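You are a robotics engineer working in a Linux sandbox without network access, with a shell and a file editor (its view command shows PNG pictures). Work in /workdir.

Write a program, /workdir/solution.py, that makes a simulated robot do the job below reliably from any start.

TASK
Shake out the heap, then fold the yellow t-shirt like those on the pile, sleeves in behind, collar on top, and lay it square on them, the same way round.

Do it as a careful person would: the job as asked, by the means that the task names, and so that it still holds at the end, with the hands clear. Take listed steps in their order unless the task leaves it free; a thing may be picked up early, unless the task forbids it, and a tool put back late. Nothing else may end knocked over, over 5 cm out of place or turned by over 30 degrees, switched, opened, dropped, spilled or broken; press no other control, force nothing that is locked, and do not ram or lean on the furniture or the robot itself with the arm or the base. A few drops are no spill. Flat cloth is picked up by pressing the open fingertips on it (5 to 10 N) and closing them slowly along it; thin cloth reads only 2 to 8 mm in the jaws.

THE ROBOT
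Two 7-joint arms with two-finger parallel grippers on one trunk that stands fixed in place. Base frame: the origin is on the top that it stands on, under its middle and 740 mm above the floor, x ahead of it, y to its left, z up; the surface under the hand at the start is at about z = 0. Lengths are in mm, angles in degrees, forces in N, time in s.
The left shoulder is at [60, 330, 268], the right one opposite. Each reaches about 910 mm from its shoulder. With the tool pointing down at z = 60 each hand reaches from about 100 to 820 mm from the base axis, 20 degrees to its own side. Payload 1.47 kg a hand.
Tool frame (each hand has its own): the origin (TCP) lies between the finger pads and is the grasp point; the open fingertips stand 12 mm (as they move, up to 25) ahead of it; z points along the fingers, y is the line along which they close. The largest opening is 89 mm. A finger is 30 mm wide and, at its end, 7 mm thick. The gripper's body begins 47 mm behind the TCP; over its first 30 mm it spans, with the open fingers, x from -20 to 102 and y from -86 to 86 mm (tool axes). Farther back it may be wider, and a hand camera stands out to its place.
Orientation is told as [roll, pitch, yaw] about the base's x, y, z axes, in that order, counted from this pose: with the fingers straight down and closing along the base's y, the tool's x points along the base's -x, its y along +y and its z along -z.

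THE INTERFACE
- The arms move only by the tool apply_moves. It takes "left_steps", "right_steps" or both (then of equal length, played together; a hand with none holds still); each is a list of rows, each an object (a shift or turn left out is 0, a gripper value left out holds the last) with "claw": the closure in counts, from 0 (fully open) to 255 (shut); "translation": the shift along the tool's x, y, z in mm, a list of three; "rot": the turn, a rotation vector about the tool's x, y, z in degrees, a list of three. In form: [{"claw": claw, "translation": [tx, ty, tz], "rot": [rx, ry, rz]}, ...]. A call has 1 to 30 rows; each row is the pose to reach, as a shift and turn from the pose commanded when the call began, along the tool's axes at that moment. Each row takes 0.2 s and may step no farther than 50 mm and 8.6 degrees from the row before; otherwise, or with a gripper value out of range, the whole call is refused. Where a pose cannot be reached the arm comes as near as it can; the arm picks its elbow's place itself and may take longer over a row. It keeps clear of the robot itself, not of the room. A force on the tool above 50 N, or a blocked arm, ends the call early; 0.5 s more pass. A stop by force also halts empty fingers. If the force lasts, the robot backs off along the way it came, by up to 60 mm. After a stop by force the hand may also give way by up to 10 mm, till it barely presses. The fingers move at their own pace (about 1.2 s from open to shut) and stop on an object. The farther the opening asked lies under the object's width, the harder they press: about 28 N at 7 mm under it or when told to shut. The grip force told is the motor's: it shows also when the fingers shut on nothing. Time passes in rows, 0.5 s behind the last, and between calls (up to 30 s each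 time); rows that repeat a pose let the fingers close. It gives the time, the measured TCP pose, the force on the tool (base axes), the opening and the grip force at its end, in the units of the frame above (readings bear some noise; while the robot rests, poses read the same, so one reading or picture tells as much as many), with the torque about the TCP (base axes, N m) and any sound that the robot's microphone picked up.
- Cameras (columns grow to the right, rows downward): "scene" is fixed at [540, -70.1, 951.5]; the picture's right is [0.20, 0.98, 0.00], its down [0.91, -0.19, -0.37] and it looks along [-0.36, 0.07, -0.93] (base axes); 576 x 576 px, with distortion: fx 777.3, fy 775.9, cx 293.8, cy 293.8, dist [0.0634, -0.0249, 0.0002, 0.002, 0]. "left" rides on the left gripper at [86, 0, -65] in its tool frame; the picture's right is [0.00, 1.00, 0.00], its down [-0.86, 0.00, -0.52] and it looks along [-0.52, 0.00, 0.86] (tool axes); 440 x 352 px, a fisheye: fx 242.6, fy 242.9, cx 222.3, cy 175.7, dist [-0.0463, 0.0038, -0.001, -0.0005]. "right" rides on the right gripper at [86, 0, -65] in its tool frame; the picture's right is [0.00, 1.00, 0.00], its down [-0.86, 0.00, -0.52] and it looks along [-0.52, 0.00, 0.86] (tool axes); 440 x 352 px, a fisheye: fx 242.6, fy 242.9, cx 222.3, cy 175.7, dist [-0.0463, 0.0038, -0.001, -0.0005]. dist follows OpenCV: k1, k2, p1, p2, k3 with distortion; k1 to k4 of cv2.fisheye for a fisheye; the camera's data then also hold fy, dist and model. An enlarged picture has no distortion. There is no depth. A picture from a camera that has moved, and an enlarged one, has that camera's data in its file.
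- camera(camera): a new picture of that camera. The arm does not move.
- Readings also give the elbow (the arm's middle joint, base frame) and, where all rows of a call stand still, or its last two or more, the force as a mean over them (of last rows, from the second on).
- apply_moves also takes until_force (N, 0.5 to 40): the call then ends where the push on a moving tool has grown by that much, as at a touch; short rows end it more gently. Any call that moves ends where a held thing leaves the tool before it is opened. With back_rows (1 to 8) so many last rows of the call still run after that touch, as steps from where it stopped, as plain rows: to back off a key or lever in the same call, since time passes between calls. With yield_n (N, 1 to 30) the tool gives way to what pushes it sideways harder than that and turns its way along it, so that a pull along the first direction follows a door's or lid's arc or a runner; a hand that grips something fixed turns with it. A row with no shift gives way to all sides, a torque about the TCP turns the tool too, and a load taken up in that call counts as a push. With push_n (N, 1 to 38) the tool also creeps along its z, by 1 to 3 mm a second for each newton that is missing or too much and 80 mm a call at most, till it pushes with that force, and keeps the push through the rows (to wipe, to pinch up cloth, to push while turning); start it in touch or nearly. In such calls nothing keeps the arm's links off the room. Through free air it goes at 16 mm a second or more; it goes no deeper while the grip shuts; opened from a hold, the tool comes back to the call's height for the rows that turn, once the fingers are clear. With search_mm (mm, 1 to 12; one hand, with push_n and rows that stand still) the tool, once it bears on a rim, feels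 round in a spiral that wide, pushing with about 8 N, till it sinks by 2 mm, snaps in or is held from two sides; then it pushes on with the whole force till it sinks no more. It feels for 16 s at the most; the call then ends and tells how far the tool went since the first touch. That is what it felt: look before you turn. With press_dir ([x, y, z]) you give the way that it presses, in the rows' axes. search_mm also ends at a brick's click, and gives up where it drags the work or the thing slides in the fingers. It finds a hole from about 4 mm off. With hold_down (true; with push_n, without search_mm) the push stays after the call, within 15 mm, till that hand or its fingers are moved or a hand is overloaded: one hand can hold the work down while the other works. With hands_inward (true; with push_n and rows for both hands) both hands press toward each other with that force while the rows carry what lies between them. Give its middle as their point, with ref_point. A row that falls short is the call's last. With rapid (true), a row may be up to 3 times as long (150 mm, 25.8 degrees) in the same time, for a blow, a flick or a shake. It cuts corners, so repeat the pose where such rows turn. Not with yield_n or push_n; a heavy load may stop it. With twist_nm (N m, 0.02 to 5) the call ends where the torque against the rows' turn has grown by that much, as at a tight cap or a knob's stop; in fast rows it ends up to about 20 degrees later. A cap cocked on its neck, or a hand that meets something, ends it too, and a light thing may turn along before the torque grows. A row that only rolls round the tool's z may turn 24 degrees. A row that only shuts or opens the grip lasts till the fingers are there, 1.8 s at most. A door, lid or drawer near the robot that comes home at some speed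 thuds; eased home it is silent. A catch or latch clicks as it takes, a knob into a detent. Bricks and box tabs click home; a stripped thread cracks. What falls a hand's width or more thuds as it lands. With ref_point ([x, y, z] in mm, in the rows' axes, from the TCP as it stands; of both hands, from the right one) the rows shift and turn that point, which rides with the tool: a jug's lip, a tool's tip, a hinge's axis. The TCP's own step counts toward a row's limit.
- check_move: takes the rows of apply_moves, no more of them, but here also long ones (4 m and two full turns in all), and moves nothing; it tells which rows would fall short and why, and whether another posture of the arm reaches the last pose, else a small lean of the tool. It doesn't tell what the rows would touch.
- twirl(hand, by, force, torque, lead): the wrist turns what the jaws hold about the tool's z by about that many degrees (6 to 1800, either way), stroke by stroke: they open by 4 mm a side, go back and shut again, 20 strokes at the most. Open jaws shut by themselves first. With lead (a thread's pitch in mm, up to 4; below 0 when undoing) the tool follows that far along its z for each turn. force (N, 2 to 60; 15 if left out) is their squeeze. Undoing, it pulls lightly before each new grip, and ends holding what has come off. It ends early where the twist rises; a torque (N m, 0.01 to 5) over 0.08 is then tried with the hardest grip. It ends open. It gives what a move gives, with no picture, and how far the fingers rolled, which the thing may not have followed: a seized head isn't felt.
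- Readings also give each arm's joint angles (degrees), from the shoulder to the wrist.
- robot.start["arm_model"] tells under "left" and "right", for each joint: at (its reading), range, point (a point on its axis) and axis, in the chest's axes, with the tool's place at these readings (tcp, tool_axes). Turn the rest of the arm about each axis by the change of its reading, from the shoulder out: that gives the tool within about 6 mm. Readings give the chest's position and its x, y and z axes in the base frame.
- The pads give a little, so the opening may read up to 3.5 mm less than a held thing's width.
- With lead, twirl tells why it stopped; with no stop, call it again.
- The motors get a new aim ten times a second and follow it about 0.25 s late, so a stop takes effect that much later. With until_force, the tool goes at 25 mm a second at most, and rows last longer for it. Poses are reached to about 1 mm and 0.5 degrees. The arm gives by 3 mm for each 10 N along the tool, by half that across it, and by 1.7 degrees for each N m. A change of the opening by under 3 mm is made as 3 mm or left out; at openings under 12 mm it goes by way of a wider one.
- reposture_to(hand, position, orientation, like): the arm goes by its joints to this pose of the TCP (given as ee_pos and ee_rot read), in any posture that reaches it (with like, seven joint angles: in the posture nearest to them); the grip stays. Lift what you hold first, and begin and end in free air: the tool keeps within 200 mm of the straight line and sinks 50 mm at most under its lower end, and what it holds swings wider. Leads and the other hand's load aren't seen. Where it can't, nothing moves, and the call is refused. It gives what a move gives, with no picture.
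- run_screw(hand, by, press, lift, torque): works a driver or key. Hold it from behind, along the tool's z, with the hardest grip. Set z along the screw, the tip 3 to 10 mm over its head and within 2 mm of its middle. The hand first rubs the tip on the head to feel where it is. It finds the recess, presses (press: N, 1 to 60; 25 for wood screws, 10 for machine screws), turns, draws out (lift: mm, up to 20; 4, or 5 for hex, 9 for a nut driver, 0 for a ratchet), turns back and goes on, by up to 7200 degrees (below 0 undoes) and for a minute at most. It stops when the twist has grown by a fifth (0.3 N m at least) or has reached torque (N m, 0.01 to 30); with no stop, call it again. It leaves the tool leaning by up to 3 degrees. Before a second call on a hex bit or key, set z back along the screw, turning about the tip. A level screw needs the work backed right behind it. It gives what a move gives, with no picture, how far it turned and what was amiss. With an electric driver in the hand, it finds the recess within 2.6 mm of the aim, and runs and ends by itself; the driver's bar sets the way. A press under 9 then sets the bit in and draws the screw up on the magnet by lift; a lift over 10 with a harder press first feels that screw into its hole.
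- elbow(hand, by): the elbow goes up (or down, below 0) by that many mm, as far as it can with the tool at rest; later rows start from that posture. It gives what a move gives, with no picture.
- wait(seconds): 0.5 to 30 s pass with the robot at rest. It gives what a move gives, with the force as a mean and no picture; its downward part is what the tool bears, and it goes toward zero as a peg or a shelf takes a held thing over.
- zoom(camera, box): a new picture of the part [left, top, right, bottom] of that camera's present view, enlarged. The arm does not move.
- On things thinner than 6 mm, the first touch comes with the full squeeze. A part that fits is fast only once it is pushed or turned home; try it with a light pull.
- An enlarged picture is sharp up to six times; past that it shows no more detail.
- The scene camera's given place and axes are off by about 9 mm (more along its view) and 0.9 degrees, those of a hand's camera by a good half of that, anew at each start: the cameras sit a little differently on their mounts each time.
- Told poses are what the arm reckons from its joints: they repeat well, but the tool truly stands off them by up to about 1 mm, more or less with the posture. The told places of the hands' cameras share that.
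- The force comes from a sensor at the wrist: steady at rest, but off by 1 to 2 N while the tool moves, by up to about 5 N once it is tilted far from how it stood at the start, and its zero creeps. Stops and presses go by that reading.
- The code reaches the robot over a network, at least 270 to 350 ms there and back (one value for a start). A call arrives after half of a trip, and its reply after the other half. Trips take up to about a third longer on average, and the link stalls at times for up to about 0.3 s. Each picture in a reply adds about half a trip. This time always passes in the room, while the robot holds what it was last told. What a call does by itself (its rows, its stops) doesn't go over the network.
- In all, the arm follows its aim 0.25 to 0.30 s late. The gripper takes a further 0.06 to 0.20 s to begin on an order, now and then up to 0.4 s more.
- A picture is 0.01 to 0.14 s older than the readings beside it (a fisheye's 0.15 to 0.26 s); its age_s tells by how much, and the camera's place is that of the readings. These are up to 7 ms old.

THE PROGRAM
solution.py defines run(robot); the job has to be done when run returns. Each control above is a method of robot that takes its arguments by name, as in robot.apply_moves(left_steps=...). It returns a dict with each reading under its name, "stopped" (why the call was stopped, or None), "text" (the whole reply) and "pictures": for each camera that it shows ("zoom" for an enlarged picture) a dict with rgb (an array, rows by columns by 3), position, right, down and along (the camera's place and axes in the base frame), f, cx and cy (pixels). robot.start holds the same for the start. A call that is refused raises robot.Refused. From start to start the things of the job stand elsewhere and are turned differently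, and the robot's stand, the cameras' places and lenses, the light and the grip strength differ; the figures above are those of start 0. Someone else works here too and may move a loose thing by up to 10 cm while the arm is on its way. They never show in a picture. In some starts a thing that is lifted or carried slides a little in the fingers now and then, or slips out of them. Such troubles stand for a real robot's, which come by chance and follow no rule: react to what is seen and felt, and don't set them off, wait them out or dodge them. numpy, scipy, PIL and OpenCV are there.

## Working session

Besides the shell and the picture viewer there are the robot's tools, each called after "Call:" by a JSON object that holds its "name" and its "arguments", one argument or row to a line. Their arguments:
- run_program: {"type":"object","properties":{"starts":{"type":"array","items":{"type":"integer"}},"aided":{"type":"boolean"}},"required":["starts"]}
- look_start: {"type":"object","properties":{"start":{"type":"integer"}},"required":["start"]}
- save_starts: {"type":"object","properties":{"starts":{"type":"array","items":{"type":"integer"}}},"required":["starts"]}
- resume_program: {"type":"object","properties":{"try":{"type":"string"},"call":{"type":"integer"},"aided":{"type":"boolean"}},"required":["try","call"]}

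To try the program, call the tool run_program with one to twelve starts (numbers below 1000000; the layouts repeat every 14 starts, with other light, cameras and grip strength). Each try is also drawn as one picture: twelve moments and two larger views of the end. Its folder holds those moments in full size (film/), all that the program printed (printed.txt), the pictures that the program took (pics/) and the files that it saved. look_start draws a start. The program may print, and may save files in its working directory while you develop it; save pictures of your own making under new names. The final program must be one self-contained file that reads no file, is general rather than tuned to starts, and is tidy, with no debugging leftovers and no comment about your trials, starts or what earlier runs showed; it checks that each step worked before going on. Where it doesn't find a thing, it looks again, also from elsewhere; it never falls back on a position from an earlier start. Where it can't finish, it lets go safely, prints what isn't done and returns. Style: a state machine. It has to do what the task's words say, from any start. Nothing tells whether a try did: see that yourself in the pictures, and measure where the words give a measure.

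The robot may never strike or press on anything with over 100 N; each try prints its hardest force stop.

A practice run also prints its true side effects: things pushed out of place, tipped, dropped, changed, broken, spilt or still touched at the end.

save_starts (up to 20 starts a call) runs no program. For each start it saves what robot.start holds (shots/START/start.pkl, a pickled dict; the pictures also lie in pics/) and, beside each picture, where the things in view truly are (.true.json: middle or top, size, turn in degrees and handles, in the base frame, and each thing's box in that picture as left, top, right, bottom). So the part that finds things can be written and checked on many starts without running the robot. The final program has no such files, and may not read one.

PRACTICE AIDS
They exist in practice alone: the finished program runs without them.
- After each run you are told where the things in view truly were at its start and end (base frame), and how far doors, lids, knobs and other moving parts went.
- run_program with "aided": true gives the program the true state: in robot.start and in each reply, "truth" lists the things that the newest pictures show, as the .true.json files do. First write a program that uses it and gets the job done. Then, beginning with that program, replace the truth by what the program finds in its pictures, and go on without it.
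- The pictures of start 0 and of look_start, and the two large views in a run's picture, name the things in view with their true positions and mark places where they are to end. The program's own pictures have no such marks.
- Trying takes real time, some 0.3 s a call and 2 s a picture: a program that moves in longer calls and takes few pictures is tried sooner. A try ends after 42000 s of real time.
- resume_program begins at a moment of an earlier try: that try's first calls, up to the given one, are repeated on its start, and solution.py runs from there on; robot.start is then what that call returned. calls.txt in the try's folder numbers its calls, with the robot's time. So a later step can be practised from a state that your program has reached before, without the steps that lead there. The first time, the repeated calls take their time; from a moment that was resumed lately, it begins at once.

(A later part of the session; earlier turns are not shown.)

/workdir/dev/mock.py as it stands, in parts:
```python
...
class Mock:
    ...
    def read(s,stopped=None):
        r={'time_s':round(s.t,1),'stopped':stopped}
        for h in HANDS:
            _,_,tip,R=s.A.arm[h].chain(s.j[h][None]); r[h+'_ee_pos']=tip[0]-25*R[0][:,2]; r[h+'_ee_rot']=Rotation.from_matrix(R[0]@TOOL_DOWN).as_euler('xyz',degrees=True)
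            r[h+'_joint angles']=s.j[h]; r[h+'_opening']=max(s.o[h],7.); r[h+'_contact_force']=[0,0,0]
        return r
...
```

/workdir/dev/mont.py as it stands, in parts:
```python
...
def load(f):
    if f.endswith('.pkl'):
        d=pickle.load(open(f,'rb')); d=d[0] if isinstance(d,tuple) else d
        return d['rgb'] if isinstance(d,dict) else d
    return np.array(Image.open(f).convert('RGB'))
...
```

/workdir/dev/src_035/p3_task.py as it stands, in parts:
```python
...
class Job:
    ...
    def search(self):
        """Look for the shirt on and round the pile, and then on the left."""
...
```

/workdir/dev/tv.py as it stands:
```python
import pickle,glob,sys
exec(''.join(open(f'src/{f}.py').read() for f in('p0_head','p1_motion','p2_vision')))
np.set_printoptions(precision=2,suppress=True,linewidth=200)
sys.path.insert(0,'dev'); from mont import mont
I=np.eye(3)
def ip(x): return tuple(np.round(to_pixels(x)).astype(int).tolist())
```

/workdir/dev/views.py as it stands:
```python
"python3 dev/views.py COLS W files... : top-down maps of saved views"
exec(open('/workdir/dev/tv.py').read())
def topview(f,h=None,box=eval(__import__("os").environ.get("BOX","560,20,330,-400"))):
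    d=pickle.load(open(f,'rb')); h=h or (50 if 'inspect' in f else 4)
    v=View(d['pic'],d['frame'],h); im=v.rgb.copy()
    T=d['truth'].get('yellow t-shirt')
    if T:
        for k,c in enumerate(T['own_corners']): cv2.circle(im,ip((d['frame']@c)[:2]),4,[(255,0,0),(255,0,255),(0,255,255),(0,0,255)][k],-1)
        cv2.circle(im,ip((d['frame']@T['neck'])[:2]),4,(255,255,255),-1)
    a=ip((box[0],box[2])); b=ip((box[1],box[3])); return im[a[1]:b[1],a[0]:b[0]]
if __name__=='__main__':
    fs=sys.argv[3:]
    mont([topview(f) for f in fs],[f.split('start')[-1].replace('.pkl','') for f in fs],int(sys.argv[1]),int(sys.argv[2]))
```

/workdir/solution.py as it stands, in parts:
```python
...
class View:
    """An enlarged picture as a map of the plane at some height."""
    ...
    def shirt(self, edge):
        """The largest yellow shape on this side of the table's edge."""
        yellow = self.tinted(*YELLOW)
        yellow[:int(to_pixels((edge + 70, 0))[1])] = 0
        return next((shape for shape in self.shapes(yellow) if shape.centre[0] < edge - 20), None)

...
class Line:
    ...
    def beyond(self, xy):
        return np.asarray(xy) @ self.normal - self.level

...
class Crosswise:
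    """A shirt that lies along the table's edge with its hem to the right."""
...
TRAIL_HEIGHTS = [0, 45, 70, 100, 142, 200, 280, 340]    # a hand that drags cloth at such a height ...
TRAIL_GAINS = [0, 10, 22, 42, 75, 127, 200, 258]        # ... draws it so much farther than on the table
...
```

View /tmp/m0.png

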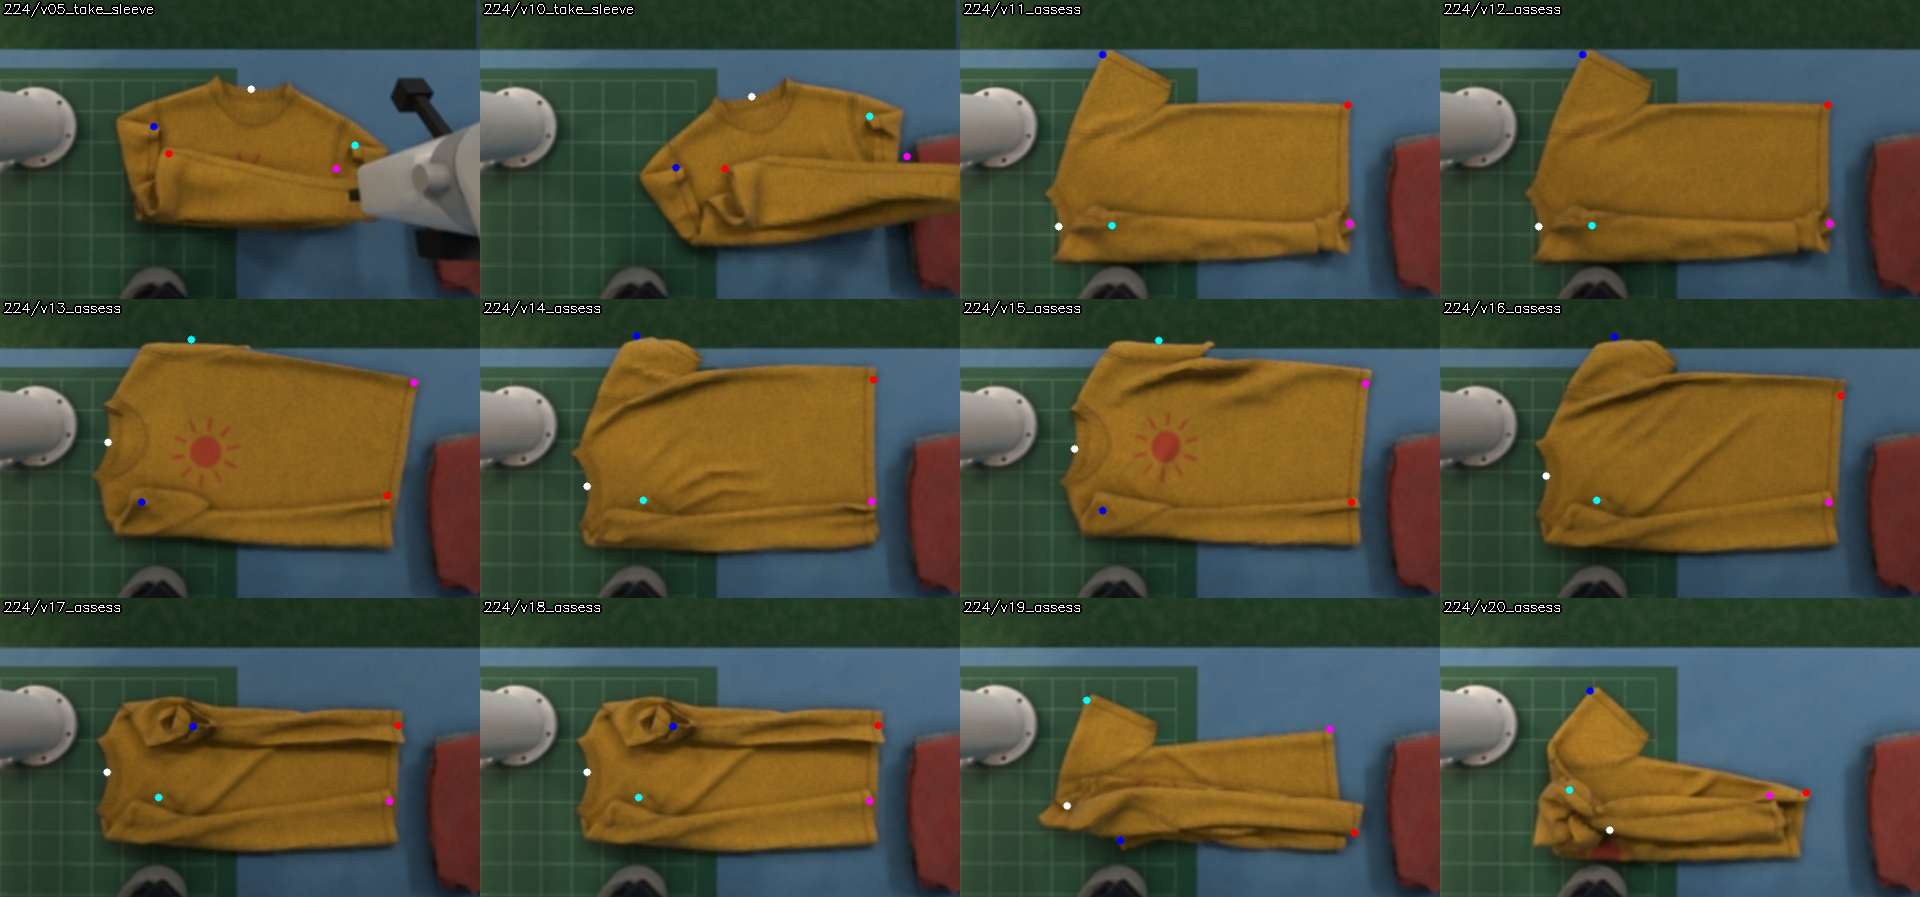

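```bash
cd /workdir && cat > dev/lays.py <<'EOF'
import glob,re,sys
for d in sorted(glob.glob('/workdir/runs/%s_*'%sys.argv[1])):
    print(d[-3:]); g=dr=sp=''; last=''
    for l in open(d+'/log.txt'):
        l=l.strip()
        if l.startswith('==') and 'assess' not in l and 'lay_and' not in l: last=l[3:11]
        if l.startswith('grips'): g=re.sub(r"[{}'\[\]():,]|\.0","",l[6:])
        if l.startswith('drag end'): dr=re.sub(r"[{}'\[\]():,]|\.0","",l[9:]).split(); dr=' '.join(dr[i] for i in(0,2,3,5))
        if l.startswith('span'): sp=l[5:]
        m=re.search(r'pic v(\d+)_',l)
        if m: v=m.group(1)
        if l.startswith('shape'): pr='F' if int(l.split('print ')[1].split()[0])>150 else 'b'
        if l.startswith('cross') and last!='let_go': print('  ',v,last,pr,(g if last=='turn_ove' else '').ljust(34),(dr+' s'+sp if last!='fold_far' else '').ljust(20),re.sub(r'len \d+ hemskew|taper|rough|line','',l[6:]))
EOF
python3 dev/lays.py 035
```

```text
197
   07 take_sle F                                    124 45 169 45 s403   w 251 316  0.4  9.7  6/1/1 beyond 68 ang -9.5 near 149 collar 101  175 errs [-1, 4]
   08 turn_ove b l 429 157 171 0 r 373 -226 261 0   149 45 129 45 s407   w 284 306  0.6  3.0  5/1/2 beyond 72 ang -0.4 near 153 collar 117  175 errs [3, 6]
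   09 fold_far b                                                         w 197 228  0.6  4.3  6/4/3 beyond 4 ang 1.0 near 156 collar 119  175 errs [3, 6]
198
   06 take_sle b                                    124 45 169 45 s400   w 256 297  0.3  6.0  5/1/1 beyond 80 ang -4.3 near 150 collar 87  175 errs [-1, 4]
   07 turn_ove F l 416 169 176 0 r 385 -219 266 0   149 45 129 45 s407   w 280 309  0.1  4.1  3/1/1 beyond 59 ang -2.1 near 158 collar 133  175 errs [4, 5]
   08 turn_ove b l 462 152 178 0 r 421 -235 268 0   144 45 128 45 s400   w 273 289  1.3  2.4  4/1/1 beyond 94 ang 1.3 near 152 collar 108  175 errs [3, 3]
   09 fold_far b                                                         w 204 212  3.1  1.1  5/3/4 beyond 3 ang 4.4 near 152 collar 108  175 errs [3, 3]
199
   06 turn_ove b l 436 247 172 0 r 323 -96 262 0    149 45 128 45 s391   w 267 352  0.9  12.0  5/1/1 beyond 36 ang -9.5 near 158 collar 178  175 errs [4, -1]
   14 take_sle b                                    124 45 168 45 s392   w 259 275  4.4  2.3  6/1/1 beyond 95 ang 0.5 near 147 collar 85  175 errs [15, -10]
   15 turn_ove F l 399 217 181 0 r 386 -173 271 0   133 45 142 45 s402   w 287 267  0.7  2.8  10/1/1 beyond 101 ang 5.7 near 153 collar 90  175 errs [10, -7]
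   16 turn_ove b l 414 232 186 0 r 422 -155 276 0   138 45 140 45 s410   w 291 296  0.3  0.7  7/1/2 beyond 76 ang 1.6 near 159 collar 113  175 errs [10, -3]
   17 fold_far b                                                         w 199 220  2.4  2.9  7/2/1 beyond 2 ang 0.6 near 161 collar 111  175 errs [10, -3]
201
   08 take_sle b                                    123 45 168 45 s385   w 244 277  3.6  5.1  4/1/4 beyond 82 ang -0.8 near 148 collar 79  175 errs [-1, 4]
   09 turn_ove F l 399 171 179 0 r 380 -170 269 0   148 45 128 45 s349   w 270 305  1.5  5.0  10/1/2 beyond 74 ang -2.0 near 155 collar 121  175 errs [2, 0]
   10 turn_ove b l 451 144 178 0 r 415 -237 268 0   145 45 132 45 s403   w 285 302  0.3  2.4  5/2/1 beyond 67 ang -0.2 near 158 collar 118  175 errs [4, 2]
   11 fold_far b                                                         w 189 221  1.3  4.5  6/2/2 beyond 2 ang 1.4 near 161 collar 119  175 errs [4, 2]
203
   10 take_sle b                                    94 45 139 45 s387    w 269 286  0.5  2.5  7/1/1 beyond 76 ang -0.3 near 120 collar 80  146 errs [-1, 4]
   11 turn_ove F l 378 180 180 0 r 368 -204 270 0   119 45 100 47 s396   w 277 292  0.9  2.1  7/2/1 beyond 65 ang 1.3 near 119 collar 108  146 errs [-3, 2]
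   12 turn_ove b l 398 173 181 0 r 382 -212 271 0   121 45 110 65 s399   w 281 298  0.5  2.3  9/1/1 beyond 44 ang -1.0 near 128 collar 112  146 errs [-3, 2]
   13 fold_far b                                                         w 200 211  2.2  1.4  7/8/4 beyond 3 ang 2.7 near 128 collar 112  146 errs [-3, 2]
204
   08 take_sle F                                    94 45 138 45 s412    w 245 321  2.8  11.5  6/3/11 beyond 42 ang -15.5 near 120 collar 115  145 errs [-1, 4]
   09 turn_ove b l 422 126 165 0 r 321 -239 255 0   119 45 98 45 s396    w 298 308  0.4  1.4  6/1/1 beyond 43 ang 0.7 near 125 collar 117  145 errs [4, 9]
   10 fold_far b                                                         w 206 226  0.8  2.9  8/11/2 beyond 11 ang 3.3 near 127 collar 123  145 errs [4, 9]
   11 turn_ove b l 339 122 180 0 r 320 -208 270 0   114 45 93 45 s330    w 220 224  1.0  0.5  27/1/2 beyond 88 ang 3.2 near 101 collar inf  145 errs [4, 9]
   12 turn_ove b l 300 202 183 0 r 304 -191 273 0   114 45 110 77 s405   w 270 296  2.9  3.7  8/3/2 beyond 68 ang -1.9 near 116 collar 105  145 errs [4, 6]
   13 fold_far b                                                         w 202 214  2.9  1.7  8/3/2 beyond 2 ang 2.6 near 117 collar 109  145 errs [4, 6]
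206
   06 take_sle b                                    124 45 168 45 s386   w 274 289  1.4  2.2  4/1/1 beyond 83 ang 0.7 near 147 collar 80  175 errs [-1, 4]
   07 turn_ove F l 395 233 181 0 r 401 -156 271 0   149 45 128 45 s404   w 282 279  0.1  0.5  7/1/1 beyond 97 ang 2.1 near 155 collar 96  175 errs [-6, 5]
   08 turn_ove b l 425 218 182 0 r 416 -174 272 0   154 45 127 45 s408   w 272 302  0.3  4.2  4/1/2 beyond 80 ang -1.2 near 154 collar 122  175 errs [-4, 2]
   09 fold_far b                                                         w 195 225  2.8  4.1  4/4/4 beyond 6 ang 1.3 near 158 collar 124  175 errs [-4, 2]
207
   06 take_sle b                                    94 45 138 45 s400    w 259 290  0.3  4.3  8/4/1 beyond 77 ang -1.1 near 119 collar 93  146 errs [-1, 4]
   07 turn_ove F l 388 173 179 0 r 361 -209 269 0   119 45 98 45 s392    w 291 298  0.0  1.1  10/1/1 beyond 46 ang 0.8 near 125 collar 117  146 errs [-1, 7]
   08 turn_ove b l 419 172 181 0 r 398 -216 271 0   119 45 110 74 s400   w 271 294  0.3  3.1  8/2/0 beyond 71 ang -0.3 near 114 collar 110  146 errs [-3, 3]
   09 fold_far b                                                         w 201 208  0.3  0.9  9/14/1 beyond 20 ang 3.7 near 118 collar 114  146 errs [-3, 3]
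   16 take_sle b                                    94 45 138 45 s385    w 244 273  19.8  5.4  12/6/26 beyond 83 ang -8.2 near 121 collar 122  146 errs [-3, 3]
209
   06 take_sle b                                    123 45 168 45 s396   w 271 303  0.3  4.5  5/2/2 beyond 79 ang -1.8 near 154 collar 101  175 errs [-1, 4]
   07 turn_ove F l 427 167 178 0 r 404 -217 268 0   148 45 128 45 s399   w 279 286  1.1  1.0  9/2/1 beyond 92 ang 1.5 near 157 collar 102  175 errs [-5, 3]
   08 turn_ove b l 433 169 182 0 r 419 -214 272 0   152 45 129 45 s402   w 279 298  1.4  2.7  8/2/1 beyond 87 ang 0.6 near 150 collar 108  175 errs [-5, 2]
   09 fold_far b                                                         w 213 219  1.8  0.9  7/4/3 beyond 7 ang 3.7 near 151 collar 107  175 errs [-5, 2]
210
   17 take_sle b                                    70 90 89 45 s393     w 247 279  0.2  4.5  7/1/1 beyond 89 ang -2.6 near 60 collar 83  97 errs [-1, 4]
   18 turn_ove F l 327 25 177 0 r 288 -361 267 0    80 66 50 47 s409     w 281 323  0.1  5.9  5/1/1 beyond 6 ang -7.5 near 96 collar 149  97 errs [4, 2]
217
   07 take_sle F                                    94 45 138 45 s395    w 257 295  0.5  5.7  9/1/1 beyond 79 ang -3.4 near 112 collar 85  146 errs [-1, 4]
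   08 turn_ove b l 376 187 177 0 r 347 -200 267 0   119 45 110 70 s401   w 275 314  0.9  5.4  5/2/1 beyond 48 ang -3.2 near 122 collar 130  146 errs [4, 1]
   09 turn_ove F l 424 145 177 0 r 380 -238 267 0   114 45 101 45 s392   w 287 291  1.7  0.6  12/1/1 beyond 61 ang 1.7 near 123 collar 108  146 errs [1, 2]
   10 turn_ove b l 406 178 182 0 r 394 -207 272 0   117 45 110 65 s403   w 286 296  0.0  1.5  10/3/1 beyond 54 ang 0.8 near 121 collar 110  146 errs [0, 2]
   11 fold_far b                                                         w 207 223  0.5  2.3  8/3/3 beyond 2 ang 1.7 near 122 collar 110  146 errs [0, 2]
224
   11 take_sle b                                    80 104 89 45 s393    w 236 259  0.2  3.2  4/1/1 beyond 85 ang 0.1 near 57 collar inf  97 errs [-1, 4]
   13 turn_ove F l 304 34 0 0 r 286 -351 270 0      100 97 50 46 s399    w 275 324  0.7  6.9  3/1/2 beyond 9 ang -9.5 near 97 collar 152  97 errs [4, 2]
   14 turn_ove b l 395 -4 170 0 r 329 -393 260 0    70 56 52 45 s416     w 290 289  0.5  0.1  7/2/1 beyond 51 ang 0.6 near 78 collar 99  97 errs [1, 4]
   15 turn_ove F l 357 22 181 0 r 344 -360 271 0    80 71 50 47 s401     w 283 301  0.6  2.6  3/2/1 beyond 22 ang -4.4 near 98 collar 144  97 errs [1, 4]
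   16 turn_ove b l 396 -14 176 0 r 343 -382 266 0   80 71 50 47 s398     w 270 295  0.0  3.5  5/1/1 beyond 50 ang -3.1 near 78 collar 113  97 errs [0, 0]
   17 fold_far b                                                         w 212 238  1.6  3.7  6/9/4 beyond 10 ang -1.8 near 79 collar 116  97 errs [0, 0]
```

```bash
cd /workdir && for s in 210 224 217; do echo $s; sed -n '/== turn_over/,$p' runs/035_start$s/log.txt | grep -A5 "drag end" | grep -v "^--" | cut -c1-150 | head -12; done; grep -B8 "holds no cloth" runs/035_start210/log.txt | cut -c1-170; grep -B14 "^lay_and_fold_near_side: stopped" runs/035_start207/log.txt | cut -c1-230
```

```text
210
   drag end [([80.0, 37.0], 66), ([50.0, -373.0], 47)]
   #127 t=400.2 [3482] apply l [32, 82, 95] F[0, 0, 0] o1.9 r [307, -220, 70] F[0, 1, 0] o2.9  
      plan worst 15 now 12 elbow err 3 0 lean [ -8.   8. 180.] [-24.   0. 270.]
   #128 t=404.1 [3506] apply l [91, 128, 143] F[0, 0, 0] o40.0 r [388, -129, 141] F[0, 0, 0] o40.6  
      plan worst 19 now 34 elbow err 3 1 lean [ -2.  16. 180.] [-16.   0. 270.]
== assess
224
   drag end [([100.0, 34.0], 97), ([50.0, -366.0], 46)]
   #76 t=204.1 [1986] apply l [54, 99, 125] F[1, -1, 0] o3.6 r [300, -218, 68] F[-1, 1, 0] o2.9  
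      plan worst 15 now 15 elbow err 59 0 lean [-24.  16.   0.] [-24.   0. 270.]
   #77 t=208.0 [2038] apply l [91, 126, 143] F[0, 0, 0] o40.3 r [382, -130, 140] F[0, 0, 0] o40.8  
      plan worst 22 now 25 elbow err 2 1 lean [-3. 15.  0.] [-16.   0. 270.]
== assess
   drag end [([70.0, 42.0], 56), ([52.0, -374.0], 45)]
   #85 t=238.9 [2277] apply l [12, 84, 83] F[1, 0, 0] o2.4 r [312, -231, 72] F[0, 0, 0] o3.1  
      plan worst 11 now 14 elbow err 3 4 lean [  0.  -8. 180.] [-16.  16. 270.]
   #86 t=242.8 [2321] apply l [88, 135, 142] F[0, 0, 0] o40.3 r [388, -137, 141] F[0, 0, -1] o40.1  
      plan worst 16 now 34 elbow err 5 1 lean [ -1.  17. 180.] [-16.   0. 270.]
== assess
217
   drag end [([119.0, 176.0], 45), ([110.0, -226.0], 70)]
   #67 t=215.2 [1833] apply l [124, 172, 72] F[-1, -1, 0] o3.2 r [117, -215, 96] F[0, 1, 0] o4.0  
      plan worst 15 now 14 elbow err 7 10 lean [-15.  12. 180.] [-16. -33. 270.]
   #68 t=219.2 [1877] apply l [208, 170, 144] F[-1, 0, 0] o40.1 r [231, -219, 142] F[0, 0, -1] o40.1  
      plan worst 28 now 67 elbow err 2 4 lean [-11.   4. 180.] [-16.  -6. 270.]
== assess
   drag end [([114.0, 171.0], 45), ([101.0, -221.0], 45)]
   #76 t=246.2 [2113] apply l [116, 165, 70] F[-1, -2, 0] o3.6 r [110, -209, 72] F[0, 0, 0] o2.5  
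      plan worst 12 now 11 elbow err 3 11 lean [ -6.  19. 180.] [-21. -34. 270.]
   #77 t=250.4 [2157] apply l [212, 167, 144] F[-1, 0, 0] o40.5 r [228, -214, 142] F[0, 0, 0] o40.5  
      plan worst 28 now 68 elbow err 3 3 lean [-10.   2. 180.] [-16.  -6. 270.]
== assess
   cross w 281 323 len 488 hemskew 0.1 taper 5.9 rough 5/1/1 beyond 6 ang -7.5 near 96 collar 149 line 97 errs [4, 2]
== turn_over
   grips {'l': ([395.0, -4.0], 173, 0), 'r': ([340.0, -398.0], 263, 0)} 
   #132 t=417.3 [3530] apply l [285, 282, 28] F[0, 1, 3] o1.3 r [523, -39, 27] F[0, 1, 4] o3.2  
      plan worst 18 now 29 elbow err 6 5 lean [-12.   2. 173.] [ -0.  -0. 263.]
   #133 t=420.4 [3554] apply l [247, 240, 466] F[0, 0, 0] o0.0 r [476, 6, 465] F[0, 1, -1] o2.9  
      plan worst 30 now 52 elbow err 2 2 lean [ -3.   8. 180.] [  8.   0. 270.]
== lay_and_fold_near_side
lay_and_fold_near_side: the left hand holds no cloth
      plan worst 30 now 87 elbow err 2 2 lean [ 15.   0. 180.] [  0.   0. 180.]
   #76 t=247.5 [2080] repos l [236, -14, 467] F[0, 0, 1] o88.7 r [426, -392, 355] F[0, 0, 0] o88.7  
   #77 pic v09_assess ([[326, -226, 12], [239, -225, 11], [189, 136, 5], [270, 126, 34]], [218.0, 225.0, 2.0], 0.53, 36.0)
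   shape 4 95568 [224.9  -2.4] [224.9 483.2] fill 0.88 print 0 [0.29, 0.3, 0.35, 0.35]
   cross w 201 208 len 480 hemskew 0.3 taper 0.9 rough 9/14/1 beyond 20 ang 3.7 near 118 collar 114 line 146 errs [-3, 3]
== turn_over
   grips {'l': ([302.0, 198.0], 189, 0), 'r': ([331.0, -216.0], 279, 0)} 
   #78 t=255.7 [2134] apply l [302, 199, 29] F[0, 2, 13] o2.0 r [338, -215, 28] F[2, 0, 8] o2.7  
      plan worst 29 now 48 elbow err 5 1 lean [ -0.  -0. 189.] [  0.  -0. 279.]
   #79 t=258.8 [2191] apply l [392, 144, 464] F[0, 0, 0] o1.7 r [395, -188, 464] F[0, 0, -1] o2.7  
      plan worst 30 now 153 elbow err 1 1 lean [  0.   0. 180.] [  0.   0. 270.]
== lay_and_fold_near_side
   #80 t=262.9 [2263] apply l [391, 224, 464] F[0, 0, 1] o0.0 r [395, -268, 464] F[0, 0, -1] o2.7 stopped in row 11 (left hand): the held thing left the tool; the commanded pose is now the measured one 
   !! move stopped in row 11 (left hand): the held thing left the tool; the commanded pose is now the measured one left miss 30 (0,0) leg 1 L[393, 230, 440, 0, 0, 180] R[393, -280, 440, 0, 0, 270] of 1 {'left': array([392.4, 221. 
lay_and_fold_near_side: stopped in row 11 (left hand): the held thing left the tool; the commanded pose is now the measured one
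```

```bash
cd /workdir && BOX=540,40,380,-380 python3 dev/views.py 4 480 runs/035_start199/v{04,05,06,11}*.pkl runs/035_start204/v{09,10}*.pkl runs/035_start207/v{08,09,15,16}*.pkl runs/035_start209/v{09,10}*.pkl; grep -vE "^ +(#|plan)" runs/035_start199/log.txt | cut -c1-170 | sed -n '10,36p'
```

```text
   span 333
   drag end [([185.0, 233.0], 45), ([185.0, -100.0], 45)]
== assess
   shape 1 85867 [270.2  46. ] [450.3 286.1] fill 0.67 print 1446 [0.25, 0.26, 0.29, 0.33]
== take_edge
   grips {'l': ([168.0, 230.0], 263, 0), 'r': ([379.0, 66.0], 285, 0)} 
== shake_out
   span 305
   drag end [([120.0, 219.0], 175), ([120.0, -86.0], 175)]
== assess
   shape 1 114654 [286.8  77.2] [412.1 399.9] fill 0.70 print 1782 [0.29, 0.3, 0.33, 0.33]
== turn_over
   grips {'l': ([436.0, 247.0], 172, 0), 'r': ([323.0, -96.0], 262, 0)} 
== lay_and_fold_near_side
   span 391
   drag end [([149.0, 212.0], 45), ([128.0, -179.0], 45)]
== assess
   shape 3 148836 [331.7  12.3] [363.1 517.7] fill 0.79 print 0 [0.26, 0.28, 0.3, 0.31]
   cross w 267 352 len 490 hemskew 0.9 taper 12.0 rough 5/1/1 beyond 36 ang -9.5 near 158 collar 178 line 175 errs [4, -1]
== turn_over
   ?? best right room -7 (0,0) leg 3 L[499, 170, 0, 0, 0, 170] R[424, -227, 0, -3, -16, 260]
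   ?? best right room -7 (0,0) leg 3 L[499, 170, 0, 24, -4, -10] R[424, -227, 0, -3, -16, 260]
   ?? best right room -7 (0,0) leg 3 L[499, 170, 0, 0, 0, 170] R[424, -227, 0, -3, -16, 260]
   ?? best right room -7 (0,0) leg 3 L[499, 170, 0, 24, -4, -10] R[424, -227, 0, -3, -16, 260]
turn_over: the cloth is out of reach
== let_go
== assess
```

View /tmp/m0.png

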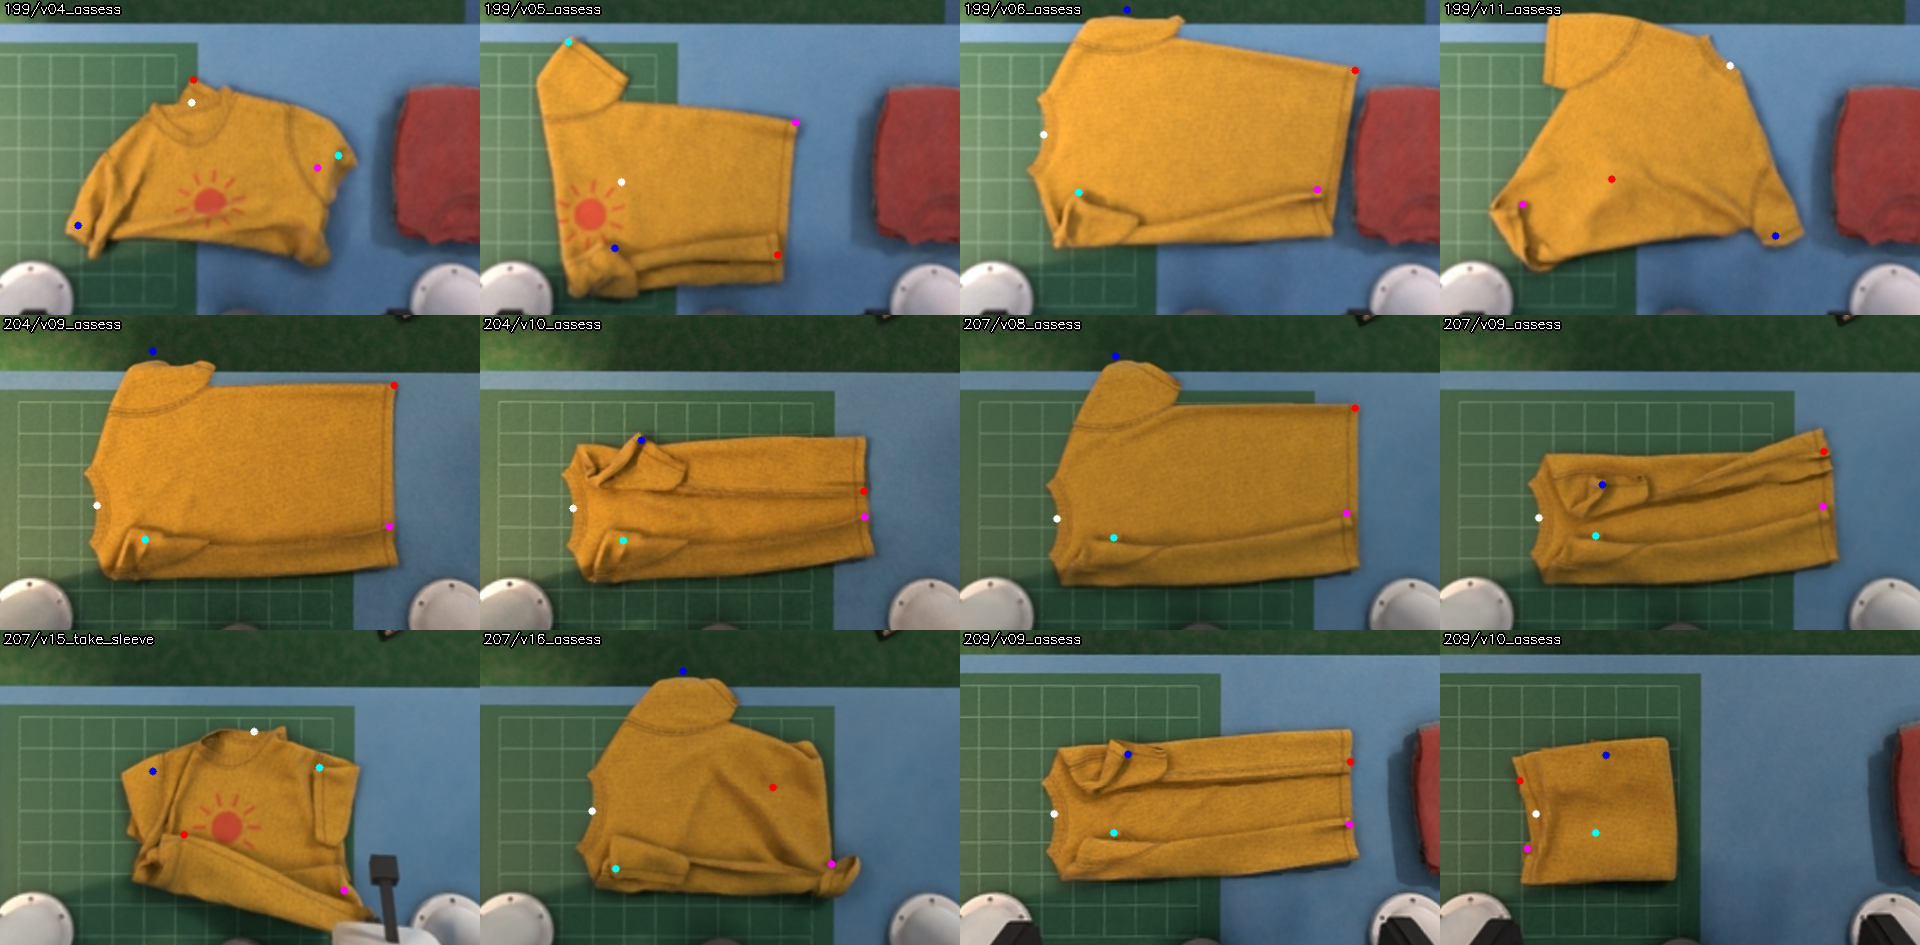

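```bash
cd /workdir && cat > dev/lays2.py <<'EOF'
import glob,re,sys,pickle
exec(open('/workdir/solution.py').read())
R=[]
for d in sorted(sum((glob.glob('/workdir/runs/%s_*'%a) for a in sys.argv[1:]),[])):
    last='';pv=None;g=None
    for l in open(d+'/log.txt'):
        l=l.strip()
        if l.startswith('==') and 'assess' not in l and 'lay_and' not in l: last=l[3:11]
        if l.startswith('grips') and last=='turn_ove': g=eval(l[6:])
        if l.startswith('drag end'): dr=eval(l[9:]); lean=None
        if l.startswith('plan worst') and g and 'lean' in dir() and lean is None: lean=[float(x) for x in re.findall(r'-?\d+\.',l.split('lean')[1])]
        if l.startswith('span'): sp=int(l[5:])
        m=re.search(r'pic (v\d+_\w+)',l)
        if m:
            v=pickle.load(open(f'{d}/{m.group(1)}.pkl','rb'))
            if last=='turn_ove' and g and v['truth'].get('yellow t-shirt'):
                s=View(pv['pic'],pv['frame'],4).shirt(pv['edge']); L=Crosswise(s,215); N=lambda v:(v['frame']@v['truth']['yellow t-shirt']['neck'])[:2]
                C=lambda v:[(v['frame']@c)[:2] for c in v['truth']['yellow t-shirt']['own_corners']]
                spot=np.array(g['l'][0]); fx=[a[0][0]-np.interp(a[1],TRAIL_HEIGHTS,TRAIL_GAINS) for a in dr]
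                cuff=max(C(pv)[2:],key=lambda c:c[0])
                r=[(spot-N(pv))@L.out,L.sleeve_seam.beyond(spot),L.far.beyond(spot),np.linalg.norm(spot-N(pv)),np.linalg.norm(spot-cuff),sp,dr[0][1],lean[0],N(v)[0]-fx[0],max(c[0] for c in C(v)[:2])-fx[1]]; R.append(r)
                print(d[-3:],m.group(1)[:3],'reach %4.0f outside %3.0f u %3.0f dist %3.0f cuff %3.0f span %d z %3d lean %3.0f -> neck %4.0f hem %4.0f'%tuple(r),round(pv['edge']))
                g=None
            pv=v
EOF
python3 dev/lays2.py 028 035 | sort -k21,21n -k20,20n | awk '{print}' | sort -t'>' -k2.6,2.11n
```

```text
204 v11 reach  105 outside -12 u  -9 dist 152 cuff   3 span 330 z  45 lean  -3 -> neck   55 hem  249 452
172 v10 reach  177 outside  -1 u   3 dist 187 cuff 100 span 401 z  45 lean -18 -> neck  103 hem  309 504
203 v11 reach  185 outside   0 u -20 dist 193 cuff  92 span 396 z  45 lean  -7 -> neck  103 hem  318 454
169 v16 reach  181 outside   0 u  -3 dist 192 cuff  97 span 399 z  45 lean  -8 -> neck  104 hem  313 502
172 v11 reach  180 outside  -1 u   3 dist 190 cuff  97 span 411 z  45 lean -19 -> neck  104 hem  327 504
199 v15 reach  177 outside  -2 u -12 dist 186 cuff 102 span 402 z  45 lean -17 -> neck  104 hem  306 505
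206 v07 reach  175 outside  -1 u -29 dist 180 cuff 106 span 404 z  45 lean -17 -> neck  106 hem  324 502
174 v08 reach  178 outside  -3 u  -0 dist 188 cuff  98 span 403 z  45 lean  -9 -> neck  109 hem  323 503
207 v08 reach  183 outside   0 u   1 dist 195 cuff  62 span 400 z  45 lean -15 -> neck  109 hem  308 453
209 v08 reach  180 outside  -1 u  -2 dist 191 cuff  97 span 402 z  45 lean  -8 -> neck  109 hem  311 503
175 v11 reach  180 outside   0 u   7 dist 194 cuff  50 span 398 z  45 lean  -6 -> neck  111 hem  309 454
209 v07 reach  179 outside  -1 u -20 dist 186 cuff  98 span 399 z  45 lean  -8 -> neck  114 hem  316 503
169 v15 reach  183 outside  -0 u -10 dist 192 cuff  91 span 399 z  45 lean  -8 -> neck  115 hem  325 502
176 v10 reach  177 outside   0 u  -2 dist 188 cuff  65 span 409 z  45 lean  -7 -> neck  115 hem  319 451
204 v12 reach  140 outside  -1 u -12 dist 141 cuff  98 span 405 z  45 lean -15 -> neck  115 hem  305 452
189 v09 reach  181 outside  -0 u   4 dist 194 cuff  58 span 398 z  45 lean  -7 -> neck  116 hem  326 451
198 v08 reach  184 outside  -2 u   2 dist 196 cuff  71 span 400 z  45 lean  -8 -> neck  116 hem  316 504
217 v09 reach  183 outside   1 u  -3 dist 195 cuff  62 span 392 z  45 lean  -6 -> neck  116 hem  326 453
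175 v12 reach  182 outside  -0 u  -5 dist 192 cuff  88 span 401 z  45 lean  -7 -> neck  117 hem  315 454
180 v09 reach  176 outside  -0 u   5 dist 187 cuff  98 span 395 z  45 lean -17 -> neck  117 hem  316 503
196 v13 reach  165 outside -16 u -49 dist 170 cuff  48 span 419 z  58 lean -16 -> neck  117 hem  305 406
177 v09 reach  181 outside  -0 u   2 dist 193 cuff  82 span 397 z  45 lean  -8 -> neck  118 hem  311 504
217 v10 reach  184 outside   0 u  -1 dist 195 cuff  77 span 403 z  45 lean -15 -> neck  118 hem  315 453
176 v11 reach  181 outside   2 u  -8 dist 192 cuff  88 span 401 z  45 lean  -7 -> neck  119 hem  306 451
179 v12 reach  185 outside  -0 u   1 dist 196 cuff  69 span 399 z  45 lean  -7 -> neck  119 hem  321 455
174 v07 reach  184 outside  -3 u -16 dist 190 cuff  94 span 319 z  45 lean  -2 -> neck  120 hem  314 503
171 v08 reach  190 outside  -0 u  -3 dist 199 cuff  81 span 410 z  45 lean -18 -> neck  121 hem  318 505
177 v10 reach  183 outside   0 u   0 dist 197 cuff  90 span 397 z  45 lean  -8 -> neck  121 hem  307 504
189 v10 reach  182 outside   0 u  -2 dist 194 cuff  80 span 400 z  45 lean  -7 -> neck  121 hem  322 451
179 v11 reach  187 outside  -0 u -13 dist 195 cuff  87 span 397 z  45 lean  -7 -> neck  123 hem  330 455
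206 v08 reach  178 outside  -2 u  -3 dist 188 cuff 100 span 408 z  45 lean -18 -> neck  123 hem  317 502
197 v08 reach  190 outside  -3 u -35 dist 194 cuff  96 span 407 z  45 lean  -9 -> neck  125 hem  325 502
224 v14 reach  156 outside -16 u -24 dist 166 cuff  57 span 416 z  56 lean   0 -> neck  125 hem  308 403
207 v07 reach  185 outside  -0 u -10 dist 194 cuff  87 span 392 z  45 lean  -7 -> neck  126 hem  335 453
201 v09 reach  186 outside   0 u -12 dist 194 cuff  92 span 349 z  45 lean  -4 -> neck  127 hem  316 504
203 v12 reach  185 outside  -0 u  -2 dist 196 cuff  82 span 399 z  45 lean  -7 -> neck  127 hem  313 454
204 v09 reach  192 outside  -2 u -26 dist 196 cuff  61 span 396 z  45 lean -15 -> neck  129 hem  341 452
180 v10 reach  178 outside  -0 u  15 dist 193 cuff  95 span 409 z  45 lean -19 -> neck  130 hem  315 503
171 v07 reach  190 outside  -0 u -17 dist 196 cuff  91 span 396 z  45 lean -17 -> neck  131 hem  305 505
177 v07 reach  178 outside  -0 u -28 dist 185 cuff 101 span 399 z  45 lean  -8 -> neck  131 hem  321 504
199 v16 reach  182 outside  -1 u   4 dist 194 cuff  95 span 410 z  45 lean -18 -> neck  136 hem  312 505
201 v10 reach  188 outside  -1 u  -0 dist 197 cuff  83 span 403 z  45 lean  -9 -> neck  136 hem  322 504
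217 v08 reach  195 outside  -0 u -23 dist 199 cuff  91 span 401 z  45 lean -15 -> neck  136 hem  318 453
176 v09 reach  207 outside   2 u -36 dist 208 cuff  75 span 391 z  45 lean  -6 -> neck  139 hem  331 451
177 v08 reach  188 outside   0 u   1 dist 200 cuff  79 span 400 z  45 lean  -8 -> neck  140 hem  311 504
224 v16 reach  161 outside -15 u  -1 dist 176 cuff  57 span 398 z  71 lean -16 -> neck  140 hem  287 403
189 v08 reach  206 outside   1 u -37 dist 207 cuff  84 span 393 z  45 lean  -6 -> neck  142 hem  319 451
198 v07 reach  185 outside  -2 u -25 dist 191 cuff  95 span 407 z  45 lean  -9 -> neck  142 hem  324 504
175 v10 reach  206 outside  -0 u -36 dist 207 cuff  75 span 402 z  45 lean  -7 -> neck  150 hem  328 454
196 v14 reach  182 outside   3 u  -2 dist 191 cuff  66 span 406 z  98 lean -24 -> neck  161 hem  314 406
196 v10 reach  182 outside   3 u -12 dist 189 cuff  87 span 401 z  82 lean -24 -> neck  173 hem  303 406
182 v17 reach  182 outside  -0 u -18 dist 189 cuff  92 span 399 z  82 lean -24 -> neck  175 hem  304 404
224 v15 reach  176 outside  -2 u -10 dist 186 cuff  69 span 401 z  71 lean -16 -> neck  183 hem  306 403
210 v18 reach  188 outside   1 u  -9 dist 196 cuff  89 span 409 z  66 lean  -8 -> neck  184 hem  317 403
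199 v06 reach  169 outside   1 u  37 dist 205 cuff  38 span 391 z  45 lean -16 -> neck  188 hem  312 505
224 v13 reach  187 outside  -0 u -10 dist 196 cuff  89 span 399 z  97 lean -24 -> neck  191 hem  307 403
```

```bash
cd /workdir && wc -l src/*.py && cat src/p0_head.py && cat build.sh
```

```text
   51 src/p0_head.py
  381 src/p1_motion.py
  370 src/p2_vision.py
  794 src/p3_task.py
 1596 total
"""Shake out the yellow t-shirt, fold it like those on the pile and lay it on them.

Lengths are in mm and angles in degrees. Work is done in the table's frame: the base frame turned
about z so that x points straight at the table's far edge.
"""
import itertools
from collections import Counter
from contextlib import suppress
from dataclasses import dataclass, field, replace

import cv2
import numpy as np
from scipy.spatial.transform import Rotation

HANDS = ("left", "right")
SIDE = {"left": 1, "right": -1}
OTHER = {"left": "right", "right": "left"}


def unit(v):
    return np.asarray(v, float) / (np.linalg.norm(v) + 1e-9)


def bearing(v):
    return float(np.degrees(np.arctan2(v[1], v[0])))


def heading(angle):
    return np.array([np.cos(np.radians(angle)), np.sin(np.radians(angle))])


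def leftward(v):
    return np.array([-v[1], v[0]])


def turned(v, angle):
    return heading(bearing(v) + angle) * np.linalg.norm(v)


def nearest(angle, to, period=360):
    """The angle that equals `angle` up to whole periods and lies nearest to `to`."""
    return to + (angle - to + period / 2) % period - period / 2


def angle_between(a, b):
    return nearest(bearing(b) - bearing(a), 0)


class Setback(Exception):
    """A step did not work; the scene has to be looked at anew."""

#!/bin/bash
# build.sh final | build.sh dev [extra.py]
cd /workdir
if [ "$1" = final ]; then cat src/p?_*.py > solution.py; else cat src/p?_*.py dev/hook.py $2 > solution.py; fi
```

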